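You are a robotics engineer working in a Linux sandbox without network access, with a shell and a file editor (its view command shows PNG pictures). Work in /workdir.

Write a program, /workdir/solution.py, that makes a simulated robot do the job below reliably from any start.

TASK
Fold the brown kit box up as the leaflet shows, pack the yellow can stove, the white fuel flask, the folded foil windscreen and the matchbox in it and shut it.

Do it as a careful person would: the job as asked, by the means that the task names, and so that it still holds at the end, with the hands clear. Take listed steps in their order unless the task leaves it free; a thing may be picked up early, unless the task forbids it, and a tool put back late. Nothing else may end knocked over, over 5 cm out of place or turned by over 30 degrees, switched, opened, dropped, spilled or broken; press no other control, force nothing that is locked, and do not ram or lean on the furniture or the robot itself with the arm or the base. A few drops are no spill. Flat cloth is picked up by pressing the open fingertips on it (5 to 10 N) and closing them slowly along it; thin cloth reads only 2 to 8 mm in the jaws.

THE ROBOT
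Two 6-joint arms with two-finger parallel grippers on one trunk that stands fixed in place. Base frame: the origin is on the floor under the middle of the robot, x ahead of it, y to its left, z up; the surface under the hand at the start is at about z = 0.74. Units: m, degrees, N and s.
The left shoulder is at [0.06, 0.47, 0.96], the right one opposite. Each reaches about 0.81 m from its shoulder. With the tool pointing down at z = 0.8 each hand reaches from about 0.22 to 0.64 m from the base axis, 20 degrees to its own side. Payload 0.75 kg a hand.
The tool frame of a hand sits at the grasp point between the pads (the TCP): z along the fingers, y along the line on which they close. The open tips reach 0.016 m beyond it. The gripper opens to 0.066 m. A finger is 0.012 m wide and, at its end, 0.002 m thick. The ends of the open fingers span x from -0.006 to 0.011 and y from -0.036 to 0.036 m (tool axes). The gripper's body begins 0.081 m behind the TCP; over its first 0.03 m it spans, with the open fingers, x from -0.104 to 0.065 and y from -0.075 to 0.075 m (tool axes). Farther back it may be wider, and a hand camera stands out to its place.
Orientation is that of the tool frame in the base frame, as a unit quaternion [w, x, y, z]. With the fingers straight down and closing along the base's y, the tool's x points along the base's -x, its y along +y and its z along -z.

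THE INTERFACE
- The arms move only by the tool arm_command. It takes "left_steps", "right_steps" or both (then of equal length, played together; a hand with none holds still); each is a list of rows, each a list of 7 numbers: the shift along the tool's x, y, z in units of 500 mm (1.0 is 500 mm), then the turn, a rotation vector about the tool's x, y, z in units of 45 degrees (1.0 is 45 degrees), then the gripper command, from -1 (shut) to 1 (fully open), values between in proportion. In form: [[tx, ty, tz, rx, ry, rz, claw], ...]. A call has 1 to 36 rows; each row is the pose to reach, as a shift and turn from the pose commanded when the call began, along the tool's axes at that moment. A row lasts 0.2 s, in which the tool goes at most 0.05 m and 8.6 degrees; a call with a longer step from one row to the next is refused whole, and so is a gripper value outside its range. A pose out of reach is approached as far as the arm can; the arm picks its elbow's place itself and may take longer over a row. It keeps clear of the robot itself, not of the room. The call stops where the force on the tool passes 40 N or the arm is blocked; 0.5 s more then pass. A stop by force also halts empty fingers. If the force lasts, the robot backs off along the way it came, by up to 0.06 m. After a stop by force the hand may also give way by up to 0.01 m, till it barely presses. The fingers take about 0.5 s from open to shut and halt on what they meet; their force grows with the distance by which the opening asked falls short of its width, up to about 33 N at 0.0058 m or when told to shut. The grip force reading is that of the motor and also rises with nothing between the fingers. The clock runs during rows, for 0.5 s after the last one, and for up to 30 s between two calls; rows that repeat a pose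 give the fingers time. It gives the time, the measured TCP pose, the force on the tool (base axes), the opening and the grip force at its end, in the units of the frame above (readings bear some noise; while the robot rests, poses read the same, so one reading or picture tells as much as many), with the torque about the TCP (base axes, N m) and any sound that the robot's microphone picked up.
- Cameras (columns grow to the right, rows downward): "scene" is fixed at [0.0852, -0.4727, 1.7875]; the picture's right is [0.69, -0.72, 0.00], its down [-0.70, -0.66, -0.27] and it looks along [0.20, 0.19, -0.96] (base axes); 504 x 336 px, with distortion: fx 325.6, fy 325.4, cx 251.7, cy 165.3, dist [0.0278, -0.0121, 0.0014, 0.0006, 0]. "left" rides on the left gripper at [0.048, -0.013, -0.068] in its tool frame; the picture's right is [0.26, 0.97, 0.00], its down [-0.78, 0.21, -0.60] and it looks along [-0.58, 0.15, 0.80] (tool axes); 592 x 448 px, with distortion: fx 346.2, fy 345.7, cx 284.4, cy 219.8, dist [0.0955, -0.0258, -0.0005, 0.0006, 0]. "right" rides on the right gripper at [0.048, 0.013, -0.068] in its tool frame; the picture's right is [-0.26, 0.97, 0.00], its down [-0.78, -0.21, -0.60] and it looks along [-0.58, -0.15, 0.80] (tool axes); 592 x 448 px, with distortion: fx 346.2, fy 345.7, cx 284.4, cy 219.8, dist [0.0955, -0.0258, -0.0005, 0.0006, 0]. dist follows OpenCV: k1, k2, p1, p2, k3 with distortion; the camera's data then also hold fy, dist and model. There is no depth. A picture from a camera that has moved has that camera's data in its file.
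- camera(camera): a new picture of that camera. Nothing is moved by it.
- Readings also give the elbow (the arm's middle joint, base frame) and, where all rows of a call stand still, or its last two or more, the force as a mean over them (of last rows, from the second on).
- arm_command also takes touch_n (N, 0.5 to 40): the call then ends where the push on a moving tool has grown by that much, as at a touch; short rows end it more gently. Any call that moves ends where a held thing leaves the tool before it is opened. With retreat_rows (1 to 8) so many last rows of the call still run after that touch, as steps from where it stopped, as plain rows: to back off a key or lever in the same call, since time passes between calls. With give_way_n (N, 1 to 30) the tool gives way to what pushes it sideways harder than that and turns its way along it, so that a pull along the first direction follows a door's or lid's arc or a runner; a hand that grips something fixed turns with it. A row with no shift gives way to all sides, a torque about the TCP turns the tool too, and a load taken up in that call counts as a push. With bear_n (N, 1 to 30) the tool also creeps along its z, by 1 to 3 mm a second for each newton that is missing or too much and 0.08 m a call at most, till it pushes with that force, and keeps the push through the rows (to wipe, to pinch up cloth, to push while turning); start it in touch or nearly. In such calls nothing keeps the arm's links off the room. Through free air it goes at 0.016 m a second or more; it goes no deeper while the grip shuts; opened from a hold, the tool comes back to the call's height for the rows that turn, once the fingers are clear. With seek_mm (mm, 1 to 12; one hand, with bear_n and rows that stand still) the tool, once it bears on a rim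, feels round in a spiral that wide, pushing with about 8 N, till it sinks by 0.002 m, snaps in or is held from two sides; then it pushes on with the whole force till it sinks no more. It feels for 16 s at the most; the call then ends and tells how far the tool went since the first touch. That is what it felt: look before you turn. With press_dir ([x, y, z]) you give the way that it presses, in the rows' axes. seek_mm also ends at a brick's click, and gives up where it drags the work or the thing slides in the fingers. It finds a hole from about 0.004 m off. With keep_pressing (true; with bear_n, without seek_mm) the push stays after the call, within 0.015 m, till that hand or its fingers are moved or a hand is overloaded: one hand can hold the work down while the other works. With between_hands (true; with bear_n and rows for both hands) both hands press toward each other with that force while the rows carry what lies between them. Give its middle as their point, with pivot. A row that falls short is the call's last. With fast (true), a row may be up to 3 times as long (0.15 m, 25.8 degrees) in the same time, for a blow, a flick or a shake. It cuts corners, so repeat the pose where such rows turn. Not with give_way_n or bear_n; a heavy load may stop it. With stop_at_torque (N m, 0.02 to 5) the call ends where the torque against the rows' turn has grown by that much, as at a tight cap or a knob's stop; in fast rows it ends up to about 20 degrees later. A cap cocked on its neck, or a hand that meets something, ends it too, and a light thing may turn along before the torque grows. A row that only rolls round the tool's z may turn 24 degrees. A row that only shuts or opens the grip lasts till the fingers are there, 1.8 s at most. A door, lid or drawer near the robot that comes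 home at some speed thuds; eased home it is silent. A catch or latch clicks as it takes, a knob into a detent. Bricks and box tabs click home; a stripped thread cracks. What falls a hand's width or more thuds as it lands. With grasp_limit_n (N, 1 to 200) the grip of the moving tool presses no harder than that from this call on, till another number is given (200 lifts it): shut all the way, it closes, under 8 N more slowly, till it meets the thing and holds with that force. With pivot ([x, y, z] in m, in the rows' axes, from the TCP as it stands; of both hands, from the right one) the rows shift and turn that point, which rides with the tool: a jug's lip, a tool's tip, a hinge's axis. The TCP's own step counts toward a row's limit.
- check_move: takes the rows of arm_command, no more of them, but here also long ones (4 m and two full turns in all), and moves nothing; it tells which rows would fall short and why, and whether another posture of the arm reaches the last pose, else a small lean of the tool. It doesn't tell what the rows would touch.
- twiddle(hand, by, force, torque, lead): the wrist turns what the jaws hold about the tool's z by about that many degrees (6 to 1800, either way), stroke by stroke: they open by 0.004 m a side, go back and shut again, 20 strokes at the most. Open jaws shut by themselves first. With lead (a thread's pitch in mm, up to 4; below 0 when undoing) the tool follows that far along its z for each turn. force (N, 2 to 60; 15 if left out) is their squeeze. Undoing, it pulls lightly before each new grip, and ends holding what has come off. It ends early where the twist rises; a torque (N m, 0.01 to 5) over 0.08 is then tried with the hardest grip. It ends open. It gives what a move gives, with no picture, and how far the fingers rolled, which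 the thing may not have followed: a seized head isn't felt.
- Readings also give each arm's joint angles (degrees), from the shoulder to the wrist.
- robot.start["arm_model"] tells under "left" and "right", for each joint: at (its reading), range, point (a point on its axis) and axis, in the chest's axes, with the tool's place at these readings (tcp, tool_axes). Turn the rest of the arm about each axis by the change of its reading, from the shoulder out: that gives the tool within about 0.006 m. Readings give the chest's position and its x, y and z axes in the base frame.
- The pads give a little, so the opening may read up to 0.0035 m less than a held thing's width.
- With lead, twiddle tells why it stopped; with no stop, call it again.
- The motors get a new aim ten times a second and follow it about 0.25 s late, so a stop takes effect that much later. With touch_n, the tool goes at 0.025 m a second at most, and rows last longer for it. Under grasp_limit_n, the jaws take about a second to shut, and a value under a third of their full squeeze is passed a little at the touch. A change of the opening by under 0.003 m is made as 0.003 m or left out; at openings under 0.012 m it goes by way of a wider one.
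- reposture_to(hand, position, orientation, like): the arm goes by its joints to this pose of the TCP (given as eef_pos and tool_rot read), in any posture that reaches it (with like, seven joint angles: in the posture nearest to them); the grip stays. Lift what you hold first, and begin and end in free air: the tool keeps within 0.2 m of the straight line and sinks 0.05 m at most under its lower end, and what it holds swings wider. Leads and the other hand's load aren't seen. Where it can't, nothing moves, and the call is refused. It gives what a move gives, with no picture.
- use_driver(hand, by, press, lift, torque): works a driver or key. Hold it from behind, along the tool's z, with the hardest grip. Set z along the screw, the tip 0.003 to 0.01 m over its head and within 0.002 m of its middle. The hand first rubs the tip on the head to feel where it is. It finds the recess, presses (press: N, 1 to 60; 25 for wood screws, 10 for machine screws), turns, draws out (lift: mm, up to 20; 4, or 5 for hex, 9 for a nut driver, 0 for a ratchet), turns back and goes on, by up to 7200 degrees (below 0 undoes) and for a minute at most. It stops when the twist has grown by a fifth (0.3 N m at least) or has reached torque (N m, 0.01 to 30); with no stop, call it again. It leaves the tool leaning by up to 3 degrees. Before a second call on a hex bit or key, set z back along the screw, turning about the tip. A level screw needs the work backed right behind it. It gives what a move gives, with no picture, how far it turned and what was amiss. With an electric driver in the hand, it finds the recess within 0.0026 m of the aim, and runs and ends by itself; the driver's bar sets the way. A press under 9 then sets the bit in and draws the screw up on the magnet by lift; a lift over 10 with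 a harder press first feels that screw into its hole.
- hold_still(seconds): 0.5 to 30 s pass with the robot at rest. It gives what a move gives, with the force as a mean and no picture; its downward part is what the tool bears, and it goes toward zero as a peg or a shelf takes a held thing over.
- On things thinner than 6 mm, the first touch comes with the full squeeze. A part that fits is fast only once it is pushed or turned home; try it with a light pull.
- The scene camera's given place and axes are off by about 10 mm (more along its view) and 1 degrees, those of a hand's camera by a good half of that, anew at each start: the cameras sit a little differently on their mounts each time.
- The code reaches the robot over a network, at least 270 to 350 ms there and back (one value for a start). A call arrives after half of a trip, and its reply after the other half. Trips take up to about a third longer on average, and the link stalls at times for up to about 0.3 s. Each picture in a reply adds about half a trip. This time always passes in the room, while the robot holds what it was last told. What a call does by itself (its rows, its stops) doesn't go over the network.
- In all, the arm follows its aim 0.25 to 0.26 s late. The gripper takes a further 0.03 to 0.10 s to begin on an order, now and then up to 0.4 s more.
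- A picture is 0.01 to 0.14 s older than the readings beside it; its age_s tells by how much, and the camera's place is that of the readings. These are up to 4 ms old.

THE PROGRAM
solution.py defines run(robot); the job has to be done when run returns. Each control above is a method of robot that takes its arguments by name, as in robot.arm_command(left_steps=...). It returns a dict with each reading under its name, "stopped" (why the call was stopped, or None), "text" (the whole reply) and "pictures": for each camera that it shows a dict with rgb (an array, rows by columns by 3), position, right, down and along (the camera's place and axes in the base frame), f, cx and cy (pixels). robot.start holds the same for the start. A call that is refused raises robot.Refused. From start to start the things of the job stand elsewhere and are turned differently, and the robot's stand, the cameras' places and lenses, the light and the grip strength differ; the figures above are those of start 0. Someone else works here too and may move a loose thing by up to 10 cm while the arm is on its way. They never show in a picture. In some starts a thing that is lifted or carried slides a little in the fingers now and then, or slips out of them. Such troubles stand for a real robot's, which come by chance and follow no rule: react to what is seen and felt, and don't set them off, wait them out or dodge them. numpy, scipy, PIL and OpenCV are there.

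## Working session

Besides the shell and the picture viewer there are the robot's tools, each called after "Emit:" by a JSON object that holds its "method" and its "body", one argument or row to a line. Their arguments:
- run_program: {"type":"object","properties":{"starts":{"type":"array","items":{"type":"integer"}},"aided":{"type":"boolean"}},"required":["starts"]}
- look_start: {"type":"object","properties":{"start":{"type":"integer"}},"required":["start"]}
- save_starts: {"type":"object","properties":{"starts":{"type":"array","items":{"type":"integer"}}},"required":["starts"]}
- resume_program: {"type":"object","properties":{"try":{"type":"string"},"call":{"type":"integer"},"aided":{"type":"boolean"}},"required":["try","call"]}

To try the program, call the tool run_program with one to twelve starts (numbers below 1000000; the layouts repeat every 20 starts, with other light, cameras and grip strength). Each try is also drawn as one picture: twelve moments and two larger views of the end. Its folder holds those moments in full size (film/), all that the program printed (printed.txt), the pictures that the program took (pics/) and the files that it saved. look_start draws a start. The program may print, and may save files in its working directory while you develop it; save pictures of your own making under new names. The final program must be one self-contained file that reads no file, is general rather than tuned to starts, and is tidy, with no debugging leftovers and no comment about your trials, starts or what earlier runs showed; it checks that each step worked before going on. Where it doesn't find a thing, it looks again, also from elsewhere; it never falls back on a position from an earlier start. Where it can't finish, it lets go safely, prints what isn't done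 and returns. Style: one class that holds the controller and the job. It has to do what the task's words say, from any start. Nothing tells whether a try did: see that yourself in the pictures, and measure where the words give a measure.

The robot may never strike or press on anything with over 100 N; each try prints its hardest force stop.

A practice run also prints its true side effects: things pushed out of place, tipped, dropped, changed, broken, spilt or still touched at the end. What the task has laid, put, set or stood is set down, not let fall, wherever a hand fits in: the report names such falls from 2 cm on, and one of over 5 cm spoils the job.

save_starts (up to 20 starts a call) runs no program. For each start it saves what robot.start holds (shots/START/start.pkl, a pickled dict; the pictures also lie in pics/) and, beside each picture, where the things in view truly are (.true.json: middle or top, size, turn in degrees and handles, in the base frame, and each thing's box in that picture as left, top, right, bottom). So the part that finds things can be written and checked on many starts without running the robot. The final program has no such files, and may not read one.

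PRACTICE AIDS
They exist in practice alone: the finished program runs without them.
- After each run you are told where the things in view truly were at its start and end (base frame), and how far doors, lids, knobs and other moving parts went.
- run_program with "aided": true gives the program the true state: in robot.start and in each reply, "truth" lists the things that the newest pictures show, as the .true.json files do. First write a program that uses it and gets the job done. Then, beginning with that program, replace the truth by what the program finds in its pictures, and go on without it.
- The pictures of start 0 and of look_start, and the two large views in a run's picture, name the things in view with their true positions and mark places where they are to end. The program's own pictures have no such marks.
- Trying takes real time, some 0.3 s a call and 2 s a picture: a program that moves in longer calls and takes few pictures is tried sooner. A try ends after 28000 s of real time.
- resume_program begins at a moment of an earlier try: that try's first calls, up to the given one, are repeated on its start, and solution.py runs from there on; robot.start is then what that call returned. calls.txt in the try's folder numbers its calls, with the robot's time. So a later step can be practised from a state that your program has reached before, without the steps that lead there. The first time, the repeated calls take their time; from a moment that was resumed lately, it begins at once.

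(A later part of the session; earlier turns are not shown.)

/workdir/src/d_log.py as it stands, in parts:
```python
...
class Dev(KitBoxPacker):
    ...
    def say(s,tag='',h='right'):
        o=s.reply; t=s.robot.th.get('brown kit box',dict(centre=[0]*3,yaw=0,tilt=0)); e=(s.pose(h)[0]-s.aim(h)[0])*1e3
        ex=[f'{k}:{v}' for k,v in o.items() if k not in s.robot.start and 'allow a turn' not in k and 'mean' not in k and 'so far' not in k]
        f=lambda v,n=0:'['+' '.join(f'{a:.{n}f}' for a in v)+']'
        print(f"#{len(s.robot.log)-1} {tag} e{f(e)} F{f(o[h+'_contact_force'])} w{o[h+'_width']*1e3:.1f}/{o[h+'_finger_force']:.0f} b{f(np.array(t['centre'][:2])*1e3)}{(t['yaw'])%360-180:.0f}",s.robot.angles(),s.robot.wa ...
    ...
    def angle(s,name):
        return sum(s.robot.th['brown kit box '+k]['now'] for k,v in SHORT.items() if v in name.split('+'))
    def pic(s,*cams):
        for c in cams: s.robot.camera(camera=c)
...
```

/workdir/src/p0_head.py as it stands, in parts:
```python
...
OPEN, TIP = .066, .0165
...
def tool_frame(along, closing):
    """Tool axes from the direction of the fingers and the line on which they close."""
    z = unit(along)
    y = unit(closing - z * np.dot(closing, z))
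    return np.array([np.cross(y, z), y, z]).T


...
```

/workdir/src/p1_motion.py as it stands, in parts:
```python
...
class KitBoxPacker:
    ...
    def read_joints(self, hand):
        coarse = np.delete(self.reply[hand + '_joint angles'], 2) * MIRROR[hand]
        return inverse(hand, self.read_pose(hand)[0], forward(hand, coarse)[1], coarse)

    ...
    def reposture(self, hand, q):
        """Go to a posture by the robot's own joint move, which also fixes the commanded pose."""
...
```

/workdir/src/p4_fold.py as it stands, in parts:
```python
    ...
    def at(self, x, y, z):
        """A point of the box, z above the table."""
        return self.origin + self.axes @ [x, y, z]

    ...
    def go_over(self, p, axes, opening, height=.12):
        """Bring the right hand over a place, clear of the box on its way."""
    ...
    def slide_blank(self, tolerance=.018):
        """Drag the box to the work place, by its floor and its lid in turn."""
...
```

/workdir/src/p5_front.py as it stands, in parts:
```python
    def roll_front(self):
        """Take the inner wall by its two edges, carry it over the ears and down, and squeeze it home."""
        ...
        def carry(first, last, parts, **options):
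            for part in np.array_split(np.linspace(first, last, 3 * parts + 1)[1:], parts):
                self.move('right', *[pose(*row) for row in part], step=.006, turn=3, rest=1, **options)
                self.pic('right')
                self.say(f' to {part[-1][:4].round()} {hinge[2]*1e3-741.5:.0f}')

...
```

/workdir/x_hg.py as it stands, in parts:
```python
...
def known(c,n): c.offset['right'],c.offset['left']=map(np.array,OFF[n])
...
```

```bash
cd /workdir && cat src/p0_head.py src/p1_motion.py
```

```text
"""Fold a roll-end mailer box, pack four goods in it and shut it."""
import cv2
import numpy as np
from scipy.ndimage import gaussian_filter1d
from scipy.spatial.transform import Rotation

# ---- arms: waist, shoulder, elbow, forearm roll, wrist pitch, tool roll (degrees)
HANDS = ('left', 'right')
SHOULDER = {'left': np.array([.06, .47, .96]), 'right': np.array([.06, -.47, .96])}
MIRROR = {'left': np.array([-1, 1, 1, -1, 1, -1]), 'right': np.ones(6)}
UPPER, FORE, HAND = np.hypot(.06, .3), .3, .1998
BEND = np.degrees(np.arctan2(.06, .3))
Q_LOW = np.array([-170, -95, 24, -168, -100, -168])
Q_HIGH = np.array([170, 67, 172, 168, 122, 168])
FRICTION = np.array([.2, .52, .5, .14, .15, .3])     # how far each joint trails its command
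STIFFNESS = np.array([1.4, 4.5, 4., .4, .8, .3])     # N m per degree
OPEN, TIP = .066, .0165
TABLE, CARD = .74, .003
WORK_PLACE = np.array([.415, -.385, TABLE])
MAX_TILT, PIN, GRIP, DRAG = 42, 23, 10, .00025
DOWN = np.diag([-1., 1., -1.])
X, Y, Z = np.eye(3)


def rot(axis, degrees):
    c, s = np.cos(np.radians(degrees)), np.sin(np.radians(degrees))
    x, y, z = axis
    k = np.array([[0, -z, y], [z, 0, -x], [-y, x, 0]])
    return np.eye(3) + s * k + (1 - c) * k @ k


def from_rotvec(v):
    return Rotation.from_rotvec(v).as_matrix()


def to_rotvec(m):
    return Rotation.from_matrix(m).as_rotvec()


def unit(v):
    return np.asarray(v, float) / np.linalg.norm(v)


def tool_frame(along, closing):
    """Tool axes from the direction of the fingers and the line on which they close."""
    z = unit(along)
    y = unit(closing - z * np.dot(closing, z))
    return np.array([np.cross(y, z), y, z]).T


def links(hand, q):
    """Tool pose, and a point and the axis of each joint."""
    a = rot(Z, q[0])
    elbow = SHOULDER[hand] + a @ rot(Y, q[1]) @ [.06, 0, .3]
    b = a @ rot(Y, q[1] + q[2] - 90)
    wrist = elbow + b[:, 0] * FORE
    c = b @ rot(X, q[3]) @ rot(Y, q[4])
    axes = c @ rot(X, q[5]) @ rot(Y, 90)
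    return (wrist + axes[:, 2] * HAND, axes,
            np.array([SHOULDER[hand], SHOULDER[hand], elbow, wrist, wrist, wrist]),
            np.array([a[:, 2], a[:, 1], a[:, 1], b[:, 0], c[:, 1], c[:, 0]]))


def forward(hand, q):
    return links(hand, q)[:2]


def inverse(hand, p, axes, near=None):
    """Joint angles for a tool pose; a pose beyond reach shows as a straight elbow."""
    w = p - axes[:, 2] * HAND - SHOULDER[hand]
    d = np.clip(np.linalg.norm(w), .02, UPPER + FORE - 1e-5)
    waist = np.degrees(np.arctan2(w[1], w[0]))
    inner = np.degrees(np.arccos((UPPER ** 2 + FORE ** 2 - d * d) / (2 * UPPER * FORE)))
    lift = np.degrees(np.arccos((UPPER ** 2 + d * d - FORE ** 2) / (2 * UPPER * d)))
    shoulder = 90 - np.degrees(np.arctan2(w[2], np.hypot(w[0], w[1]))) - lift - BEND
    elbow = 180 - inner + BEND
    m = (rot(Z, waist) @ rot(Y, shoulder + elbow - 90)).T @ axes @ rot(Y, -90)
    wrist = np.degrees([np.arctan2(m[1, 0], -m[2, 0]), np.arccos(np.clip(m[0, 0], -1, 1)),
                        np.arctan2(m[0, 1], m[0, 2])])
    if near is not None:
        both = np.array([wrist, wrist * [1, -1, 1] + [180, 0, 180]])
        both = (both - near[3:] + 180) % 360 - 180 + near[3:]
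        wrist = both[np.abs(both - near[3:]).sum(1).argmin()]
    return np.array([waist, shoulder, elbow, *wrist])


def joint_margin(q):
    return np.minimum(q - Q_LOW, Q_HIGH - q).min(-1)


def gravity_sag(hand, q):
    """How far the joints hang below their command."""
    _, axes, points, joint_axes = links(hand, q)
    masses = [((points[1] + points[2]) / 2, .8, 1), ((points[2] + points[3]) / 2, .9, 2),
              (points[3] + axes[:, 2] * .09, .9, 5)]
    torque = np.array([sum(joint_axes[j] @ np.cross(c - points[j], -9.8 * m * Z)
                           for c, m, last in masses if j <= last) for j in range(6)])
    return torque * [0, .08, .15, .7, .25, 0]


class Trouble(Exception):
    """A step did not work."""


class KitBoxPacker:
    def __init__(self, robot):
        self.robot = robot
        self.reply = robot.start
        self.offset = {h: np.zeros(6) for h in HANDS}    # true joint angles less their readings
        self.command, self.target, self.lag, self.trim, self.push, self.opening = {}, {}, {}, {}, {}, {}
        self.adrift = set(HANDS)                         # hands whose commanded pose is known only roughly
        for hand in HANDS:
            self.resync(hand)
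            self.opening[hand] = OPEN

    # ------------------------------------------------------------------ motion
    def read_pose(self, hand):
        w, x, y, z = self.reply[hand + '_tool_rot']
        return np.array(self.reply[hand + '_eef_pos']), Rotation.from_quat([x, y, z, w]).as_matrix()

    def read_joints(self, hand):
        coarse = np.delete(self.reply[hand + '_joint angles'], 2) * MIRROR[hand]
        return inverse(hand, self.read_pose(hand)[0], forward(hand, coarse)[1], coarse)

    def pose(self, hand):
        """Where the tool truly is."""
        return forward(hand, self.read_joints(hand) + self.offset[hand])

    def aim(self, hand):
        """Where the tool was last sent."""
        return forward(hand, self.target[hand] + self.offset[hand])

    def resync(self, hand):
        self.command[hand] = self.read_pose(hand)
        self.target[hand] = self.read_joints(hand)
        self.lag[hand], self.trim[hand], self.push[hand] = np.zeros(6), np.zeros(6), np.zeros(3)

    def reposture(self, hand, q):
        """Go to a posture by the robot's own joint move, which also fixes the commanded pose."""
        p, axes = forward(hand, q)
        x, y, z, w = Rotation.from_matrix(axes).as_quat()
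        self.reply = self.robot.reposture_to(hand=hand, position=list(p), orientation=[w, x, y, z],
                                             like=list(np.insert(q * MIRROR[hand], 2, 0)))
        self.resync(hand)
        self.command[hand] = p, axes
        self.adrift.discard(hand)

    def line(self, hand, way, step, turn):
        """Rows (joints, opening, push) through the poses of way; None keeps a value."""
        (p0, r0), q = self.aim(hand), self.target[hand] + self.offset[hand]
        opening, push0, rows = self.opening[hand], self.push[hand], []
        for point in way:
            p, r, wide, push = (*point, None, None, None)[:4]
            p, r = p0 if p is None else np.asarray(p, float), r0 if r is None else r
            opening = opening if wide is None else wide
            push = push0 if push is None else np.asarray(push, float)
            v = to_rotvec(r0.T @ r)
            n = int(max(np.linalg.norm(p - p0) / step, np.degrees(np.linalg.norm(v)) / turn,
                        np.linalg.norm(push - push0) / 4)) + 1
            for s in np.arange(1, n + 1) / n:
                q = inverse(hand, p0 + s * (p - p0), r0 @ from_rotvec(s * v), q)
                rows.append((q - self.offset[hand], opening, push0 + s * (push - push0)))
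            p0, r0, push0 = p, r, push
        return rows

    def commanded(self, hand, q, push):
        """The pose to command so that the joints come to rest at q and the tips push as asked."""
        self.lag[hand] = np.clip(self.lag[hand] + 4 * (q - self.target[hand]), -FRICTION, FRICTION)
        self.target[hand], self.push[hand] = q, push
        p, axes, points, joint_axes = links(hand, q)
        torque = (joint_axes * np.cross(p + axes[:, 2] * TIP - points, push)).sum(1)
        return forward(hand, q + self.lag[hand] + self.trim[hand] - gravity_sag(hand, q) + torque / STIFFNESS)

    def play(self, rows, **options):
        """Send rows (a list for each hand); returns why the robot stopped early, or None."""
        count = max(map(len, rows.values()))
        queue = {}
        for hand, own in rows.items():
            if min(joint_margin(q) for q, _, _ in own) < -4:
                raise Trouble(f'a move is beyond the reach of the {hand} arm')
            own = own + own[-1:] * (count - len(own))
            queue[hand] = [(*self.commanded(hand, q, push), wide) for q, wide, push in own]
        queue = self.subdivide(queue)
        while next(iter(queue.values())):
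            steps, last = {}, {}
            for hand, poses in queue.items():
                p0, r0 = self.command[hand]
                steps[hand] = [[*(r0.T @ (p - p0) / .5), *np.degrees(to_rotvec(r0.T @ r)) / 45,
                                float(np.clip(2 * wide / OPEN - 1, -1, 1))] for p, r, wide in poses[:36]]
            n = min(next((i for i, row in enumerate(own) if np.linalg.norm(row[3:6]) > 3.6), 36)
                    for own in steps.values())
            self.reply = self.robot.arm_command(**{h + '_steps': own[:n] for h, own in steps.items()}, **options)
            for hand, poses in queue.items():
                *self.command[hand], self.opening[hand] = poses[:n][-1]
                del poses[:n]
            short = next((f'{key}: {self.reply[key]}' for key in self.reply if 'out of reach' in key), None)
            if self.reply['stopped'] or short:
                for hand in queue:
                    self.resync(hand)
                    self.adrift.add(hand)
                return self.reply['stopped'] or short
        return None

    def subdivide(self, queue):
        """Split the rows that are longer than the robot takes."""
        out = {hand: [] for hand in queue}
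        before = {hand: self.command[hand] for hand in queue}
        for row in zip(*queue.values()):
            steps = {hand: (p - before[hand][0], to_rotvec(before[hand][1].T @ r), wide)
                     for hand, (p, r, wide) in zip(queue, row)}
            n = 1 + int(max(max(np.linalg.norm(d) / .048, np.linalg.norm(v) / .146) for d, v, _ in steps.values()))
            for hand, (d, v, wide) in steps.items():
                p0, r0 = before[hand]
                out[hand] += [(p0 + d * s, r0 @ from_rotvec(v * s), wide) for s in np.arange(1, n + 1) / n]
                before[hand] = out[hand][-1][:2]
        return out

    def move(self, hand, *way, step=.02, turn=6, rest=0, **options):
        rows = self.line(hand, way, step, turn)
        return self.play({hand: rows + rows[-1:] * rest}, **options)

    def swing(self, hand, p, axes, opening=None):
        """Go to a pose along a straight line in joint space."""
        q0, q1 = self.target[hand], inverse(hand, np.asarray(p, float), axes) - self.offset[hand]
        p0, r0 = forward(hand, q0)
        n = 1 + int(max(np.abs(q1 - q0).max() / 7, np.linalg.norm(p - p0) / .04))
        wide = self.opening[hand] if opening is None else opening
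        return self.play({hand: [(q0 + (q1 - q0) * s, wide, np.zeros(3)) for s in np.arange(1, n + 1) / n]})

    def settle(self, hand, tolerance=.001, tries=3):
        """In free air, work off what the tool is left off its aim by the joints' friction."""
        for _ in range(tries):
            miss = self.target[hand] - self.read_joints(hand)
            if np.linalg.norm(self.aim(hand)[0] - self.pose(hand)[0]) < tolerance:
                break
            off = np.abs(miss) > .04
            turned = off & (miss * self.lag[hand] < 0)
            self.trim[hand] += np.where(off & ~turned, miss, 0)
            self.lag[hand] = np.where(off, np.sign(miss) * FRICTION, self.lag[hand])
            self.move(hand, (None,), rest=1)
```

```bash
cd /workdir && cat src/p4_fold.py src/p5_front.py src/d_log.py x_hg.py e7.py e10.py
```

```text
    # ------------------------------------------------------------------ folding
    def at(self, x, y, z):
        """A point of the box, z above the table."""
        return self.origin + self.axes @ [x, y, z]

    def best_turn(self, poses):
        """Of the two ways to turn the hand about its fingers, the one that suits the joints through poses."""
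        options = []
        for flip in (np.eye(3), rot(Z, 180)):
            q, margin = None, np.inf
            for p, r in poses:
                q = inverse('right', p, r @ flip, q)
                margin = min(margin, joint_margin(q))
            roll = inverse('right', poses[0][0], poses[0][1] @ flip)[5] - self.target['right'][5]
            options.append((min(margin, 25) - abs(roll) / 50, flip))
        return max(options, key=lambda option: option[0])[1]

    def go_over(self, p, axes, opening, height=.12):
        """Bring the right hand over a place, clear of the box on its way."""
        now, r = self.aim('right')
        if now[2] < TABLE + height - .005:
            self.move('right', ([*now[:2], TABLE + height], r), step=.03)
        self.swing('right', [*p[:2], max(p[2], TABLE + height)], axes, opening)
        if 'right' in self.adrift:
            self.reposture('right', self.target['right'])

    def bear(self, force):
        """With the tips down, push till about that force is felt."""
        for _ in range(3):
            miss = force - self.reply['right_contact_force'][2]
            if abs(miss) < 3:
                break
            push = np.clip(.7 * miss - self.push['right'][2], 6, force + 8)
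            self.move('right', (None, None, None, -Z * push), rest=1)

    def press(self, p, axes, force):
        """Set the tips down and bear on them; returns how much higher than aimed they came to rest."""
        self.move('right', (p + Z * .004, axes))
        self.move('right', (p, axes, None, -Z * 4), step=.003, rest=1)
        rise = self.pose('right')[0][2] - p[2]
        self.move('right', (p + Z * rise, axes, None, -Z * force * .6), rest=1)
        self.bear(force)
        return self.pose('right')[0][2] - p[2]

    def slide_blank(self, tolerance=.018):
        """Drag the box to the work place, by its floor and its lid in turn."""
        spots = np.array([[0, .06, CARD + TIP], [0, -.25, CARD + TIP]])
        for _ in range(6):
            self.locate()
            shifts = [WORK_PLACE + spot - self.at(*spot) for spot in spots]
            if max(map(np.linalg.norm, shifts)) < tolerance:
                return
            i = int(np.argmax(np.linalg.norm(shifts, axis=1)))
            p, shift = self.at(*spots[i]), shifts[i]
            turn = np.degrees(np.arcsin(np.clip(-shift @ self.axes[:, 0] / (spots[i] - spots[1 - i])[1], -.6, .6)))
            axes = DOWN @ self.best_turn([(p, DOWN)])
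            self.go_over(p, axes, 0)
            goal = p + shift + unit(shift) * .006 + Z * self.press(p, axes, 12)
            self.move('right', (goal, rot(Z, turn) @ axes), step=.012, turn=3, rest=1)
            self.say('slid')
            self.move('right', (self.pose('right')[0], None, None, np.zeros(3)), (goal + Z * .1,))

    def tip_pose(self, point, tilt, off):
        """The tool across the crease in work, leaning inward by tilt, with the spot that lies
        so far outward of the middle between its tips at the point."""
        lean = rot(np.cross(self.outward, Z), tilt)
        return point + lean @ (Z * TIP - self.outward * off), lean @ tool_frame(-Z, self.outward) @ self.turn

    def tip_now(self, off):
        p, axes = self.pose('right')
        return p + axes[:, 2] * TIP + axes[:, 1] * np.sign(axes[:, 1] @ self.outward) * off

    def catch_flat(self, edge, wide):
        """Bring the outer tip against the edge of a flat panel and the inner one down on the card;
        returns the tilt at which both bear."""
        about, tilt = np.cross(self.outward, Z), -6
        spot = edge + self.outward * .006
        self.move('right', (*self.tip_pose(spot + Z * .01, tilt, wide / 2), wide))
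        self.move('right', (*self.tip_pose(spot, tilt, wide / 2), None, -Z * 3), step=.003, rest=1)
        spot = edge - self.outward * .005 + Z * (self.tip_now(wide / 2) - edge)[2]
        for lift in (.0005, .0015, .0025):
            self.move('right', (*self.tip_pose(spot + Z * lift, tilt, wide / 2), None, np.zeros(3)), step=.004, rest=1)
            if (self.tip_now(wide / 2) - spot) @ self.outward < .003:
                break
        self.tips('pushed')
        spot[:2] = self.tip_now(wide / 2)[:2]
        self.move('right', (*self.tip_pose(spot, tilt, wide / 2), None, -Z * 14), rest=1)
        self.tips('pressed')
        first = self.reply['right_wrist_torque'] @ about
        while tilt < 1 and first - self.reply['right_wrist_torque'] @ about < .45:
            tilt += .5
            self.move('right', self.tip_pose(spot, tilt, wide / 2), rest=1)
        self.bear(PIN)
        self.tips(f'level {tilt}')
        self.pin = spot - rot(about, tilt) @ self.outward * wide
        return tilt

    def catch_raised(self, edge, wide):
        """Bring the outer finger against the edge of a raised panel and the inner tip down on the card."""
        spot = edge + Z * (CARD + .003)
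        self.move('right', (*self.tip_pose(spot + self.outward * .007, 0, wide / 2), wide))
        self.move('right', self.tip_pose(spot - self.outward * .002, 0, wide / 2), step=.004)
        self.pin = edge + Z * CARD - self.outward * (wide + .002)
        self.pin[2] += self.press(*self.tip_pose(self.pin, 0, -wide / 2), PIN)
        self.tips('pressed')
        return 0

    def stroke(self, hinge, length, angle, goal, flat):
        """Pin the card inside the crease, catch the panel's edge and swing it up toward the goal angle."""
        def span(degrees, tilt):
            """The opening at which the outer finger meets the panel."""
            a, t = np.radians([degrees, tilt])
            if degrees - tilt < 90:
                return inside * np.cos(t) + length * np.cos(a - t) + CARD / 2 * np.sin(a - t)
            return (inside * np.sin(a) + CARD * (.5 - .5 * np.cos(a))) / np.sin(a - t)

        inside = 0
        reach = max(span(min(angle, 90), 0), .004)
        inside = .006 if flat else min(OPEN - .002 - reach, .82 * length)
        wide, edge = reach + inside, hinge + self.outward * reach
        self.turn = np.eye(3)
        self.turn = self.best_turn([self.tip_pose(edge, t, 0) for t in range(0, MAX_TILT + 1, 6)])
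        self.go_over(*self.tip_pose(edge + self.outward * .007, 0, wide / 2), wide)
        tilt = self.catch_flat(edge, wide) if flat else self.catch_raised(edge, wide)
        for _ in range(3):
            self.move('right', (*self.tip_pose(self.pin, tilt, .0005 - wide / 2), wide - .006), grasp_limit_n=GRIP, rest=3)
            if self.reply['right_finger_force'] > 3 or inside < .007 or angle > 40:
                break
            inside, wide = inside - .005, wide - .005
        if angle < 40:
            inside += np.clip(self.reply['right_width'] + .001 - wide, -.005, 0)
        wide = reach + inside
        self.tips('closed')
        way = [(0, t, wide) for t in np.arange(tilt + .5, .5, .5)] if flat else []
        steepest = min(MAX_TILT, np.degrees(np.arcsin(min(.55 * length / inside, 1))))
        goal = min(goal, 90 + steepest + np.degrees(np.arcsin(min((inside * np.cos(np.radians(steepest)) - CARD) / length, 1))))
        up_the_finger = length * np.sin(np.radians(angle))
        for degrees in np.linspace(angle, goal, int((goal - angle) / 5) + 2)[1:]:
            x, z = inside + length * np.cos(np.radians(degrees)), length * np.sin(np.radians(degrees))
            rolling = np.degrees(np.arctan2(z, x) - np.arcsin(min(up_the_finger / np.hypot(x, z), 1)))
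            if rolling > steepest and degrees - steepest < 45:
                break
            tilt = min(max(tilt, rolling if degrees - tilt < 52 else 0, degrees - 65), steepest)
            way.append((degrees, tilt, span(degrees, tilt)))
        push = -self.push['right'][2]
        for part in np.array_split(way, (len(way) + 3) // 4):
            rows = []
            for angle, tilt, wide in part:
                firm = np.interp(angle - tilt, [40, 60], [1, 0])
                pin = self.pin + self.outward * DRAG * tilt * firm + Z * .0025 * np.sin(np.radians(max(tilt, 0)))
                rows.append((*self.tip_pose(pin, tilt, .0005 - wide / 2), wide - .004 - .004 * firm, -Z * push * (.7 + .3 * firm)))
            self.move('right', *rows, turn=2 if flat else 4, rest=1, grasp_limit_n=GRIP if angle < 110 else 20)
            self.say(f' to {angle:.0f} tilt {tilt:.0f} w {wide*1e3:.0f}')
            if flat and self.reply['right_finger_force'] < 1.5:
                return self.move('right', (self.pose('right')[0] + Z * .06, None, None, np.zeros(3)))
            push = np.clip(push + .6 * (PIN * (.7 + .3 * firm) - self.reply['right_contact_force'][2]), 8, 36)
        self.reply = self.robot.hold_still(seconds=8)
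        wide = self.reply['right_width']
        self.move('right', *[(*self.tip_pose(self.pin, tilt * (1 - s), -w / 2), w, -Z * 6)
                             for s, w in zip(np.linspace(0, 1, 12), np.linspace(wide, OPEN, 12))][1:], turn=4)
        self.move('right', (*self.tip_pose(self.pin + Z * .005, 0, -OPEN / 2), None, np.zeros(3)),
                  self.tip_pose(self.pin + Z * .01 + self.outward * .004, 0, -OPEN / 2),
                  self.tip_pose(self.pin + Z * .1 + self.outward * .004, 0, -OPEN / 2))
        self.say(' released')

    def fold_up(self, name, crease, outward, length, rest, goal, lead=0):
        """Fold the panel of that length up from the crease, stroke by stroke, till it rests at that angle."""
        for _ in range(10):
            self.slide_blank(.03)
            angle = self.angle(name)
            if angle > rest:
                return
            self.outward = self.axes @ outward
            self.stroke(self.at(*crease, 0), length, max(angle, 0) + lead, goal, angle < 7 and not lead)
        raise Trouble(f'the {name} does not stay up')

    def fold_ear(self, side, end):
        self.locate()
        lean = rot(Y, side * (90 - self.angle('SL' if side > 0 else 'SR')))
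        hinge = self.at(side * .0965, end * .0935, CARD / 2)

        def pose(degrees, height=.027):
            r = self.axes @ lean @ rot(Z, side * end * degrees)
            return hinge + r @ [0, end * .035, height + TIP], r @ tool_frame(-Z, X) @ turn

        turn = np.eye(3)
        turn = self.best_turn([pose(a) for a in range(0, 145, 16)])
        self.go_over(*pose(0, .08), .04)
        self.move('right', pose(0, .08), pose(0))
        self.move('right', (None, None, 0), grasp_limit_n=20, rest=2)
        self.move('right', *[pose(a) for a in np.linspace(0, 143, 19)], turn=8, rest=1)
        self.say(' ear folded')
        self.reply = self.robot.hold_still(seconds=8)
        self.move('right', *[pose(a) for a in np.linspace(143, 88, 8)], turn=8)
        self.move('right', (None, None, .03), rest=1)
        self.move('right', pose(88, .08))
        self.say(' ear released')

    def roll_front(self):
        """Take the inner wall by its two edges, carry it over the ears and down, and squeeze it home."""
        def ray(degrees):
            return self.outward * np.cos(np.radians(degrees)) + Z * np.sin(np.radians(degrees))

        def pose(stand, angle, tilt, push=0, lift=0, drag=0, back=0):
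            """The hand that holds the inner wall at that angle, the width between its fingers and its push."""
            apex = hinge + .0595 * ray(stand) + Z * lift - self.outward * drag
            edge = apex + .05 * ray(angle)
            wide = (apex - edge) @ ray(tilt) + CARD
            middle = edge + ray(tilt) * (wide / 2 + slip[0]) + ray(tilt - 90) * (.006 - back + slip[1])
            return (*self.tip_pose(middle, tilt, 0), wide - .022, -Z * push)

        def carry(first, last, parts, **options):
            for part in np.array_split(np.linspace(first, last, 3 * parts + 1)[1:], parts):
                self.move('right', *[pose(*row) for row in part], step=.006, turn=3, rest=1, **options)
                self.pic('right')
                self.say(f' to {part[-1][:4].round()} {hinge[2]*1e3-741.5:.0f}')

        self.locate()
        self.outward, hinge, slip = self.axes[:, 1], self.at(0, .0965, CARD / 2), np.zeros(2)
        wall, inner = self.angle('F'), self.angle('F+T+I')
        keys = [(wall, inner, inner - 190, 0, 0, 0), (58, 168, -22, 0, .003, 0), (77, 187, -3, 0, .003, 0), (77, 189, -13, 3, 0, .005),
                (80, 200, -5, 3, 0, .012), (86, 215, 5, 3, 0, .018),
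                (90, 230, 8, 4, 0, .022), (92, 242, 4, 6, 0, .026), (93, 252, 0, 6, 0, .028)]
        self.turn = np.eye(3)
        self.turn = self.best_turn([pose(*row)[:2] for a, b in zip(keys, keys[1:]) for row in np.linspace(a, b, 5)])
        self.go_over(*pose(*keys[0], back=.04)[:2], OPEN, height=.15)
        self.move('right', pose(*keys[0], back=.04)[:2], pose(*keys[0])[:2], rest=1)
        self.settle('right')
        self.say(' there')
        self.pic('right')
        self.move('right', pose(*keys[0]), grasp_limit_n=20, rest=4)
        self.say(' gripped')
        for a, b in zip(keys, keys[1:]):
            carry(a, b, 1 + (b[1] > 220), grasp_limit_n=24)
        self.move('right', (None, None, 0), grasp_limit_n=200, rest=4)
        self.say(' squeezed')
        self.pic('right')
        self.move('right', (None, None, .04, np.zeros(3)), rest=2)
        self.say(' opened')
        self.move('right', (self.aim('right')[0] + Z * .1,))
import pickle
SHORT={'front wall':'F','wall top':'T','inner wall':'I','right side':'SR','left side':'SL','right front ear':'eRF','left front ear':'eLF','right back ear':'eRB','left back ear':'eLB','back wall':'B','lid':'L','left lid wing':'wL','right lid wing':'wR','lid flap':'fl'}
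class Spy:
    def __init__(s,robot):
        s.r=robot; s.start=robot.start; s.Refused=robot.Refused; s.log=[dict(robot.start,call='start',n=0)]; s.th={}; s.shown={}; s.out=open('out.txt','w'); s.note(robot.start); s.owner=None
    def note(s,o):
        s.last=o
        for t in o.get('truth') or []: s.th[t['name']]=t
    def __getattr__(s,name):
        f=getattr(s.r,name)
        def g(**k):
            o=f(**k); s.note(o); s.log.append(dict(o,call=name,n=len(s.log),args={a:b for a,b in k.items() if not a.endswith('steps')},snap=s.owner.snap() if s.owner else None)); return o
        return g
    def angles(s):
        return ' '.join(f"{SHORT[t['name'][14:]]}={t['now']:.0f}" for t in sorted(s.last.get('truth') or [],key=lambda t:list(SHORT).index(t['name'][14:]) if t['name'][14:] in SHORT else 0) if 'now' in t and t['name'][14:] in SHORT and abs(t['now'])>1.4 and (abs(t['now']-s.shown.get(t['name'],0))>1.2 and not s.shown.update({t['name']:t['now']})))
    def wall(s):
        T={t['name'][14:]:t for t in s.last.get('truth') or [] if t['name'].startswith('brown')}
        if 'front wall' in T or 'wall top' not in T or '' not in T: return ''
        b=T['']; t=T['wall top']; d=rot(Z,180-b['yaw'])@(np.array(t['centre'])-b['centre'])
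        return 'F~%.0f z%.0f'%(np.degrees(np.arctan2(d[2]-(b['centre'][2]-.7415),d[1]-.0965)),(b['centre'][2]-.7415)*2e3)
class Dev(KitBoxPacker):
    def snap(s): return dict(target=dict(s.target),command=dict(s.command),offset=dict(s.offset))
    def tbox(s):
        t=s.robot.th['brown kit box']; return np.array([*t['centre'][:2],.74]),rot(Z,t['yaw']-180)
    def say(s,tag='',h='right'):
        o=s.reply; t=s.robot.th.get('brown kit box',dict(centre=[0]*3,yaw=0,tilt=0)); e=(s.pose(h)[0]-s.aim(h)[0])*1e3
        ex=[f'{k}:{v}' for k,v in o.items() if k not in s.robot.start and 'allow a turn' not in k and 'mean' not in k and 'so far' not in k]
        f=lambda v,n=0:'['+' '.join(f'{a:.{n}f}' for a in v)+']'
        print(f"#{len(s.robot.log)-1} {tag} e{f(e)} F{f(o[h+'_contact_force'])} w{o[h+'_width']*1e3:.1f}/{o[h+'_finger_force']:.0f} b{f(np.array(t['centre'][:2])*1e3)}{(t['yaw'])%360-180:.0f}",s.robot.angles(),s.robot.wall(),s.depth(),(o['stopped'] or '')[:12],*ex,file=s.robot.out,flush=True)
    def depth(s):
        T={t['name'][14:]:t for t in s.robot.last.get('truth') or [] if t['name'].startswith('brown')}
        if not getattr(s,'rolling',0) or 'inner wall' not in T: return ''
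        t=T['inner wall']; a=np.array(t['pivot']); e=a+.05*unit(np.array(t['centre'])-a); p,r=s.pose('right'); n=np.sign(r[:,1]@s.outward)
        f=lambda x:'%.0f,%.0f'%((x-p)@r[:,1]*n*1e3,(TIP-(x-p)@r[:,2])*1e3)
        return f'E{f(e)} A{f(a)} t{np.degrees(np.arcsin(r[:,2]@s.outward)):.0f}'
    def tips(s,tag):
        p,r=s.pose('right'); w=s.reply['right_width']; n=s.outward; o,B=s.tbox(); i,u=s.tip_now(-w/2)-o,s.tip_now(w/2)-o
        print(f"  {tag} t{np.degrees(np.arcsin(r[:,2]@n)):.1f} q{s.reply['right_wrist_torque']@np.cross(n,Z):.1f} F{s.reply['right_contact_force'][2]:.0f} i{i@n*1e3:.1f},{i[2]*1e3:.1f} o{u@n*1e3:.1f},{u[2]*1e3:.1f} g{s.reply['right_finger_force']:.0f}",'STOP' if s.reply['stopped'] else '',end=';',file=s.robot.out)
    def locate(s):
        s.pic('scene','right'); s.origin,s.axes=s.tbox()
    def angle(s,name):
        return sum(s.robot.th['brown kit box '+k]['now'] for k,v in SHORT.items() if v in name.split('+'))
    def pic(s,*cams):
        for c in cams: s.robot.camera(camera=c)
def run(robot):
    spy=Spy(robot); c=Dev(spy); spy.owner=c
    try: job(c)
    finally: pickle.dump(spy.log,open('log.pkl','wb'))
class Hg:
    """hinge helper: H point, n outward, a axis"""
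    def __init__(s,c,H,n,flip=1):
        o,B=c.tbox(); s.H=o+B@np.array(H); s.n=B@np.array(n,float); s.a=np.cross(s.n,Z); s.R0=tool_frame(-Z,flip*s.n)
    def tip(s,d,z,phi,off):   # the point 'off' outward of the tool axis at the tips goes to (d,z) from the hinge
        Q=rot(s.a,phi); R=Q@s.R0
        return s.H+s.n*d+Z*z-Q@(s.n*off-Z*TIP),R
    def pol(s,th,r,phi,off): return s.tip(r*np.cos(np.radians(th)),r*np.sin(np.radians(th)),phi,off)
    def face(s,th,r): return s.pol(th,r,th-90,0)
def arc(f,a,b): return [f(t) for t in np.linspace(a,b,int(abs(b-a)/5)+2)]
OFF={17:([1.66,.04,-.31,-3.89,.5,1.74],[-.28,1.23,-1.24,1.26,1.06,.57]),6:([-.93,-.26,-.09,1.64,1.38,-1.55],[.07,.25,.12,-.29,-1.56,.28]),12:([-.63,-.25,-.04,1.13,.16,-1.5],[-.73,.72,-.21,1.32,-1.22,-1.5])}
def known(c,n): c.offset['right'],c.offset['left']=map(np.array,OFF[n])
def auto(c):
    import itertools
    p=np.array(c.robot.start['right_eef_pos']); n=min(POS,key=lambda k:np.linalg.norm(p-POS[k])); known(c,n)
POS={6: [0.3341, -0.1132, 1.0238], 12: [0.4149, -0.2472, 1.0274], 17: [0.3967, -0.2802, 1.0192]}
def job(c):
    auto(c); h='right'; c.tips=lambda t:None
    c.reposture(h,inverse(h,np.array([.36,-.40,.95]),DOWN)); c.locate()
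    c.slide_blank()
    c.fold_up('SL',(.0965,.02),X,.0525,85,160)
    c.fold_up('SR',(-.0965,.02),-X,.0525,85,160)
    c.slide_blank()
    for side,end in((1,1),(1,-1),(-1,-1),(-1,1)): c.fold_ear(side,end)
    c.fold_up('T+I',(0,.156),Y,.05,92,178)
    c.fold_up('F',(0,.0965),Y,.0595,48,102,lead=2)
    c.go_over(c.at(0,.08,.16),c.axes@tool_frame(-Z,-Y),OPEN); c.pic('right','scene'); c.say('end')
def job(c):
    known(c,17); h='right'; c.tips=lambda t:None
    c.reposture(h,c.read_joints(h))
    c.rolling=1; c.roll_front()
    c.go_over(c.at(0,.08,.16),c.axes@tool_frame(-Z,-Y),OPEN); c.pic('right','scene'); c.say('end')
```

```bash
cd /workdir && cat runs/055*/out.txt | cut -c1-170; cat t5.py; python3 t5.py 055 | head -30; cat mk.sh last.sh show.py
```

```text
#7  there e[0 -0 -0] F[-5 -3 1] w65.8/0 b[423 -415]-1 F=46 I=92 SR=82 SL=81 eLB=81  
#9  gripped e[1 -0 -0] F[-4 -2 -0] w49.2/19 b[423 -420]-2 F=34 T=-4 I=107 eRB=81  
#11  to [ 58. 168. -17.   0.] -0 e[-2 -2 -4] F[8 5 0] w49.0/19 b[421 -416]-1 F=57 I=112  
#13  to [ 82. 193.   8.   0.] -0 e[-1 0 -2] F[6 4 0] w49.0/18 b[422 -416]-1 F=79 SR=90 SL=92  
#15  to [ 84. 191.   6.  10.] -0 e[-2 5 -1] F[-1 3 18] w48.8/18 b[421 -423]-1 I=110  
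#17  to [ 88. 186.   1.  12.] -0 e[-6 -2 -9] F[-7 -2 3] w46.0/22 b[417 -444]-1 F=77 T=3 I=116 SL=89  
#19  to [ 90. 181.  -4.  12.] -0 e[-6 -1 -10] F[-6 -2 2] w45.3/19 b[416 -456]-1 F=75  
#21  to [ 90. 198.  12.  10.] -0 e[-7 -4 -9] F[4 1 2] w45.1/19 b[416 -460]-1 F=83 I=124 SL=90  
#23  to [ 90. 215.  25.  10.] -0 e[-8 -1 -8] F[2 2 7] w44.2/18 b[415 -461]0 F=89 I=132  
#25  to [ 91. 228.  16.  10.] -0 e[-5 -4 -10] F[-6 -2 3] w34.5/9 b[417 -465]-1 T=6 I=139  
#27  to [ 92. 240.   8.  10.] -0 e[-4 -2 -2] F[-7 -3 20] w32.0/10 b[417 -464]-1 T=4 I=141 B=-3  
#29  to [ 92. 245.   4.  10.] -0 e[-4 0 2] F[-14 -2 25] w31.7/14 b[417 -464]-1   
#31  to [ 93. 250.   0.  10.] -0 e[-3 3 5] F[-12 -1 30] w31.5/12 b[418 -463]-1   
#32  squeezed e[-3 2 5] F[-16 -2 30] w30.8/31 b[418 -463]-1 F=90 T=2 I=143  
#34  opened e[-2 5 4] F[-6 1 19] w40.5/0 b[419 -464]-1 T=3 I=141 B=-5 L=-3  
#39 end e[0 -1 -2] F[0 0 -5] w66.0/0 b[421 -469]0 F=51 T=2 I=93 SL=88  
import sys
from show import *
exec(open('src/p0_head.py').read().split('class Trouble')[0])
off=np.array([1.66,.04,-.31,-3.89,.5,1.74])
def pose(o):
    coarse=np.delete(o['right_joint angles'],2); q=inverse('right',np.array(o['right_eef_pos']),forward('right',coarse)[1],coarse); return forward('right',q+off)
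for r in sys.argv[1:]:
    print('==',r); last=None
    for o in load(r)[8:]:
        if 'right_eef_pos' in o: last=o; continue
        T={t['name'][14:]:t for t in o.get('truth') or [] if t['name'].startswith('brown')}
        if 'inner wall' not in T or last is None or last['right_width']>.06: continue
        t=T['inner wall']; a=np.array(t['pivot']); d=unit(np.array(t['centre'])-a); e=a+.05*d; p,R=pose(last); n=np.sign(R[1,1])
        f=lambda x:'%.0f'%((TIP-(x-p)@R[:,2])*1e3)
        b=T['']['centre']; F=np.degrees(np.arctan2(a[2]-.7417-2*(b[2]-.7417),a[1]-b[1]-.0965))
        print(o['n'],'F%.0f I%.0f psi%.0f t%.0f'%(F,t['now'],np.degrees(np.arctan2(d[2],d[1]))%360,np.degrees(np.arcsin(R[1,2]))),'dE',f(e),'dA',f(a),'w%.1f/%.0f'%(last['right_width']*1e3,last['right_finger_force']),'Fz%.0f'%last['right_contact_force'][2],end=' | ' if o['n']%4<2 else '\n')
    print()
== 055
11 F57 I112 psi169 t-17 dE 10 dA 15 w49.0/19 Fz0
13 F81 I111 psi191 t8 dE 13 dA 17 w49.0/18 Fz0 | 15 F79 I110 psi191 t6 dE 12 dA 17 w48.8/18 Fz18
17 F77 I116 psi198 t0 dE 13 dA 28 w46.0/22 Fz3 | 19 F75 I117 psi193 t-4 dE 14 dA 29 w45.3/19 Fz2
21 F84 I124 psi209 t11 dE 14 dA 30 w45.1/19 Fz2 | 23 F89 I132 psi223 t24 dE 15 dA 32 w44.2/18 Fz7
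25 F90 I139 psi234 t16 dE 18 dA 49 w34.5/9 Fz3 | 27 F86 I141 psi230 t8 dE 18 dA 51 w32.0/10 Fz20
29 F78 I142 psi228 t4 dE 17 dA 52 w31.7/14 Fz25 | 31 F66 I142 psi223 t0 dE 18 dA 52 w31.5/12 Fz30
33 F68 I143 psi223 t0 dE 18 dA 52 w30.8/31 Fz30 | 
#!/bin/bash
cd /workdir; cat src/p[0-8]*.py src/d_log.py x_hg.py $1 > solution.py; python3 -c "import ast;ast.parse(open('solution.py').read())"
#!/bin/bash
cd /workdir; n=$(ls runs | tail -1 | cut -c1-3); for d in runs/${n}_*; do echo == $d; cat $d/out.txt; done
import sys,glob
from dev import *
def load(run=None):
    d=sorted(glob.glob('runs/*'))[-1] if run is None else sorted(glob.glob(f'runs/{run}*'))[0]
    return pickle.load(open(d+'/log.pkl','rb'))
if __name__=='__main__':
    a=sys.argv[1:]; L=load(None if a[0]=='-' else a[0]); sc=float(a[1]); n=int(a[2]); sel=[int(i) for i in a[3:]]
    ims=[]
    for o in L[1:]:
        for c,p in (o.get('pictures') or {}).items():
            if sel and o['n'] not in sel: continue
            im=(p['rgb'][::-1,::-1] if c!='scene' else cv2.resize(p['rgb'],(592,395))).copy(); cv2.putText(im,f"{o['n']}{c[0]}",(5,30),0,1,(0,255,0),2); ims.append(im)
    save(grid(ims,n),scale=sc)
```

```bash
cd /workdir && python3 - <<'E'
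s=open('src/p5_front.py').read()
a=s.index("        keys = [("); b=s.index("        self.turn = np.eye(3)")
s=s[:a]+"        keys = [(wall, inner, inner - 186, 0, 0, 0)] + keys\n"+s[b:]
s=s.replace("def roll_front(self):","def roll_front(self, keys, overlap, grip):").replace("(.006 - back + slip[1])","(overlap - back + slip[1])").replace("carry(a, b, 1 + (b[1] > 220), grasp_limit_n=24)","carry(a, b, 1, grasp_limit_n=grip)")
s=s.replace("self.say(f' to {part[-1][:4].round()} {hinge[2]*1e3-741.5:.0f}')","self.say(' '.join('%.0f'%v for v in part[-1][:4]))")
open('src/p5_front.py','w').write(s)
E
cat > e10.py <<'E'
def job(c):
    known(c,17); h='right'; c.tips=lambda t:None
    c.reposture(h,c.read_joints(h))
    A=[(58,168,-17,0,.003,0),(82,193,8,0,.003,0),(84,191,6,10,-.003,.008),(86,186,1,10,-.003,.016),(86,198,10,4,-.003,.026),(90,215,20,3,-.003,.032),(92,235,10,3,-.002,.038),(93,255,-5,4,-.002,.042)]
    for keys,ov,grip in [(A,.004,24),(A,.002,30)]:
        c.rolling=0; c.slide_blank(.025); c.rolling=1
        c.roll_front(keys,ov,grip)
        c.go_over(c.at(0,.08,.16),c.axes@tool_frame(-Z,-Y),OPEN); c.pic('right','scene'); c.say('end')
        if c.angle('T+I')>160: break
E
./mk.sh e10.py
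```

```text
(no output)
```

Emit:
{"method": "resume_program", "body": {
  "try": "042_start17",
  "call": 483,
  "aided": true
}}

```text
start 17: the program ran to its end; ended at 1106 s after 91 calls; force stops 0; side effects: none; picture: runs/057_start17/film.png
truly, at the start (base frame, m): brown kit box middle [0.409, -0.329, 0.741], turned -179.0 degrees; yellow can stove middle [0.402, -0.044, 0.772], turned 110.0 degrees; brown kit box inside top [0.409, -0.331, 0.743], turned -179.0 degrees; white fuel flask middle [0.473, 0.025, 0.761], turned 110.0 degrees; folded foil windscreen middle [0.553, 0.054, 0.758], turned 110.0 degrees; matchbox middle [0.373, 0.036, 0.757], turned -160.0 degrees; brown kit box front wall middle [0.407, -0.206, 0.741], turned to -0.0 degrees (shut 90.0, open 0.0); brown kit box wall top middle [0.406, -0.176, 0.741], turned to -0.0 degrees (shut 90.0, open 0.0); brown kit box right side middle [0.286, -0.331, 0.741], turned to 0.0 degrees (shut 90.0, open 0.0); brown kit box inner wall middle [0.405, -0.146, 0.741], turned to -0.0 degrees (shut 90.0, open 0.0); brown kit box right front ear middle [0.284, -0.209, 0.741], turned to -0.0 degrees (shut 90.0, open 0.0); brown kit box left side middle [0.532, -0.326, 0.741], turned to 0.0 degrees (shut 90.0, open 0.0); brown kit box left front ear middle [0.53, -0.204, 0.741], turned to -0.0 degrees (shut 90.0, open 0.0); brown kit box back wall middle [0.412, -0.452, 0.741], turned to -0.0 degrees (shut 90.0, open 0.0); brown kit box right back ear middle [0.289, -0.454, 0.741], turned to 0.0 degrees (shut 90.0, open 0.0); brown kit box left back ear middle [0.535, -0.449, 0.741], turned to 0.0 degrees (shut 90.0, open 0.0)
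truly, at the end (base frame, m): brown kit box middle [0.415, -0.446, 0.741], turned 180.0 degrees; yellow can stove middle [0.402, -0.044, 0.772], turned 110.0 degrees; brown kit box inside top [0.415, -0.448, 0.743], turned 180.0 degrees; white fuel flask middle [0.473, 0.025, 0.761], turned 110.0 degrees; folded foil windscreen middle [0.553, 0.054, 0.758], turned 110.0 degrees; matchbox middle [0.373, 0.036, 0.757], turned -160.0 degrees; brown kit box inner wall middle [0.416, -0.327, 0.802], turned to 92.9 degrees (shut 90.0, open 0.0); brown kit box wall top middle [0.416, -0.31, 0.782], turned to -0.4 degrees (shut 90.0, open 0.0); brown kit box front wall middle [0.416, -0.331, 0.76], turned to 45.4 degrees (shut 90.0, open 0.0); brown kit box right front ear middle [0.348, -0.35, 0.769], turned to 85.4 degrees (shut 90.0, open 0.0); brown kit box left side middle [0.513, -0.447, 0.768], turned to 87.7 degrees (shut 90.0, open 0.0); brown kit box right side middle [0.318, -0.446, 0.768], turned to 88.5 degrees (shut 90.0, open 0.0); brown kit box left back ear middle [0.484, -0.545, 0.769], turned to 80.7 degrees (shut 90.0, open 0.0); brown kit box back wall middle [0.415, -0.57, 0.742], turned to 0.0 degrees (shut 90.0, open 0.0); box leaflet middle [0.719, -0.344, 0.873], turned -87.0 degrees; kit goods board middle [0.468, 0.023, 0.75], turned 110.0 degrees
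truly, parts that move: brown kit box front wall turns from 90 (shut) to 0 (open) degrees: -0 at the start, -0 to 78.8 on the way, 45.4 at the end; brown kit box wall top turns from 90 (shut) to 0 (open) degrees: -0 at the start, -1.8 to 2.4 on the way, -0.4 at the end; brown kit box right side turns from 90 (shut) to 0 (open) degrees: 0 at the start, 0 to 91.4 on the way, 88.5 at the end; brown kit box inner wall turns from 90 (shut) to 0 (open) degrees: -0 at the start, -0 to 121.8 on the way, 92.9 at the end; brown kit box right front ear turns from 90 (shut) to 0 (open) degrees: -0 at the start, -0 to 94.9 on the way, 85.4 at the end; brown kit box left side turns from 90 (shut) to 0 (open) degrees: 0 at the start, 0 to 92 on the way, 87.7 at the end; brown kit box left front ear turns from 90 (shut) to 0 (open) degrees: -0 at the start, -0 to 118.8 on the way, 84.6 at the end; brown kit box back wall turns from 90 (shut) to 0 (open) degrees: -0 at the start, -2.6 to 2.8 on the way, 0 at the end
```

```bash
cd /workdir && ./last.sh | cut -c1-150
```

```text
== runs/057_start17
#9 slid e[6 -14 0] F[-4 -9 16] w0.0/1 b[423 -395]-1 F=45 I=92 SR=82 SL=81 eLB=81   
#19  there e[0 -0 0] F[8 8 -5] w66.0/0 b[422 -394]-1 eLF=79  E-26,4 A24,10 t-48 
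#21  gripped e[0 -1 -0] F[5 5 0] w51.1/19 b[423 -397]-1 F=39 T=-2 I=100 eRB=81  E-24,4 A25,10 t-47 
#23 58 168 -17 0 e[0 -1 1] F[8 6 -4] w50.6/17 b[423 -394]-1 F=55 I=113  E-25,7 A25,10 t-17 
#25 82 193 8 0 e[1 1 3] F[6 4 -2] w50.6/18 b[423 -394]0 F=79 SR=90 SL=92 B=3  E-26,7 A24,11 t8 
#27 84 191 6 10 e[-3 2 -1] F[-1 2 9] w50.6/18 b[419 -406]0   E-25,7 A25,11 t6 
#29 86 186 1 10 e[-3 -2 -3] F[-6 -3 3] w50.1/19 b[418 -428]-1 F=68 I=116 SL=89  E-26,7 A24,13 t0 
#31 86 198 10 4 e[-1 -0 0] F[8 2 -2] w50.1/19 b[419 -431]-1 F=75 T=2 I=118 SR=91 SL=91  E-25,8 A24,13 t9 
#33 90 215 20 3 e[-0 4 5] F[-1 3 9] w48.8/18 b[421 -435]0   E-26,17 A24,13 t20 
#35 92 235 10 3 e[6 4 10] F[-10 -2 17] w46.5/18 b[424 -435]0   E-25,23 A24,29 t10 
#37 93 255 -5 4 e[6 -2 8] F[-5 -4 14] w40.9/17 b[424 -435]0 F=77 I=119  E-23,29 A23,48 t-5 
#38  squeezed e[6 -3 8] F[-7 -4 14] w40.3/31 b[424 -435]-1 I=121  E-23,29 A23,48 t-5 
#40  opened e[6 -2 8] F[-7 -4 9] w40.0/31 b[423 -434]-1   E-23,28 A23,48 t-5 
#45 end e[1 -0 4] F[0 -1 -4] w66.0/0 b[420 -439]0 F=45 I=93 SR=88 SL=88 eRF=85  E-23,-70 A14,-103 t0 
#54 slid e[-4 -5 0] F[6 -6 1] w0.0/25 b[419 -402]0    
#65  there e[0 -0 -1] F[-6 -5 2] w66.0/0 b[418 -402]0 eLF=84  E-26,4 A24,8 t-48 
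#67  gripped e[0 -0 -1] F[-5 -4 2] w51.3/19 b[419 -403]0 F=40 I=97  E-24,5 A26,9 t-48 
#69 58 168 -17 0 e[-1 -1 -3] F[8 6 -4] w50.6/30 b[416 -407]0 F=49 I=117 SR=87 SL=86 eLF=87  E-25,5 A25,10 t-17 
#71 82 193 8 0 e[-1 1 -0] F[6 5 0] w50.6/30 b[418 -408]0 F=72 I=116 SR=90 SL=92 eRF=88 eLF=118  E-26,7 A24,10 t8 
#73 84 191 6 10 e[-3 2 -3] F[-2 2 10] w50.6/30 b[416 -418]0 F=74 eLF=119  E-25,8 A25,11 t6 
#75 86 186 1 10 e[-4 -2 -7] F[-6 -2 1] w50.1/30 b[414 -438]0 F=68 I=117 SL=89 eLF=88  E-26,9 A24,12 t1 
#77 86 198 10 4 e[-3 -0 -2] F[4 2 3] w50.1/29 b[415 -440]0 F=74 I=119 SR=91 SL=91 eRF=94 eLF=95  E-26,9 A24,12 t10 
#79 90 215 20 3 e[-2 7 3] F[-1 4 13] w48.8/31 b[416 -441]0   E-26,19 A24,12 t20 
#81 92 235 10 3 e[4 8 15] F[-14 -2 34] w47.8/28 b[421 -441]0 eRF=89 eLF=89 B=-2  E-26,18 A24,20 t11 
#83 93 255 -5 4 e[7 1 9] F[-8 -4 22] w41.4/28 b[422 -441]0 F=76 I=120  E-23,26 A23,45 t-5 
#84  squeezed e[7 -0 8] F[-7 -4 19] w40.7/31 b[422 -441]0 F=77 I=121  E-23,27 A23,47 t-5 
#86  opened e[7 -1 7] F[-6 -5 15] w40.3/31 b[422 -441]0   E-22,26 A23,47 t-5 
#91 end e[0 -1 -1] F[1 -1 -4] w66.0/0 b[415 -446]0 F=45 I=93 SR=88 SL=88 eRF=85  E-21,-64 A15,-98 t-0 
```

```bash
cd /workdir
python3 - <<'E'
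s=open('src/p5_front.py').read()
s=s.replace("def roll_front(self, keys, overlap, grip):","def roll_front(self, keys, overlap, grips):").replace("for a, b in zip(keys, keys[1:]):\n            carry","for a, b, grip in zip(keys, keys[1:], grips):\n            carry")
open('src/p5_front.py','w').write(s)
E
cat > e10.py <<'E'
def job(c):
    known(c,17); h='right'; c.tips=lambda t:None
    c.reposture(h,c.read_joints(h))
    A=[(58,168,-17,0,.003,0,24),(82,193,8,0,.003,0,24),(84,193,8,20,-.002,.004,33),(86,180,-5,20,-.002,.012,33),(90,180,-5,20,-.002,.024,33),(90,205,20,16,-.002,.027,33),(90,225,40,10,-.001,.03,33),
       (90,230,28,4,0,.03,9),(90,235,15,3,0,.03,9),(90,242,5,3,0,.03,12),(92,255,0,4,0,.03,20)]
    for keys,ov in [(A,.005)]:
        c.rolling=1
        c.roll_front([k[:6] for k in keys],ov,[k[6] for k in keys])
        c.go_over(c.at(0,.08,.16),c.axes@tool_frame(-Z,-Y),OPEN); c.pic('right','scene'); c.say('end')
        if c.angle('T+I')>160: break
E
./mk.sh e10.py
```

```text
(no output)
```

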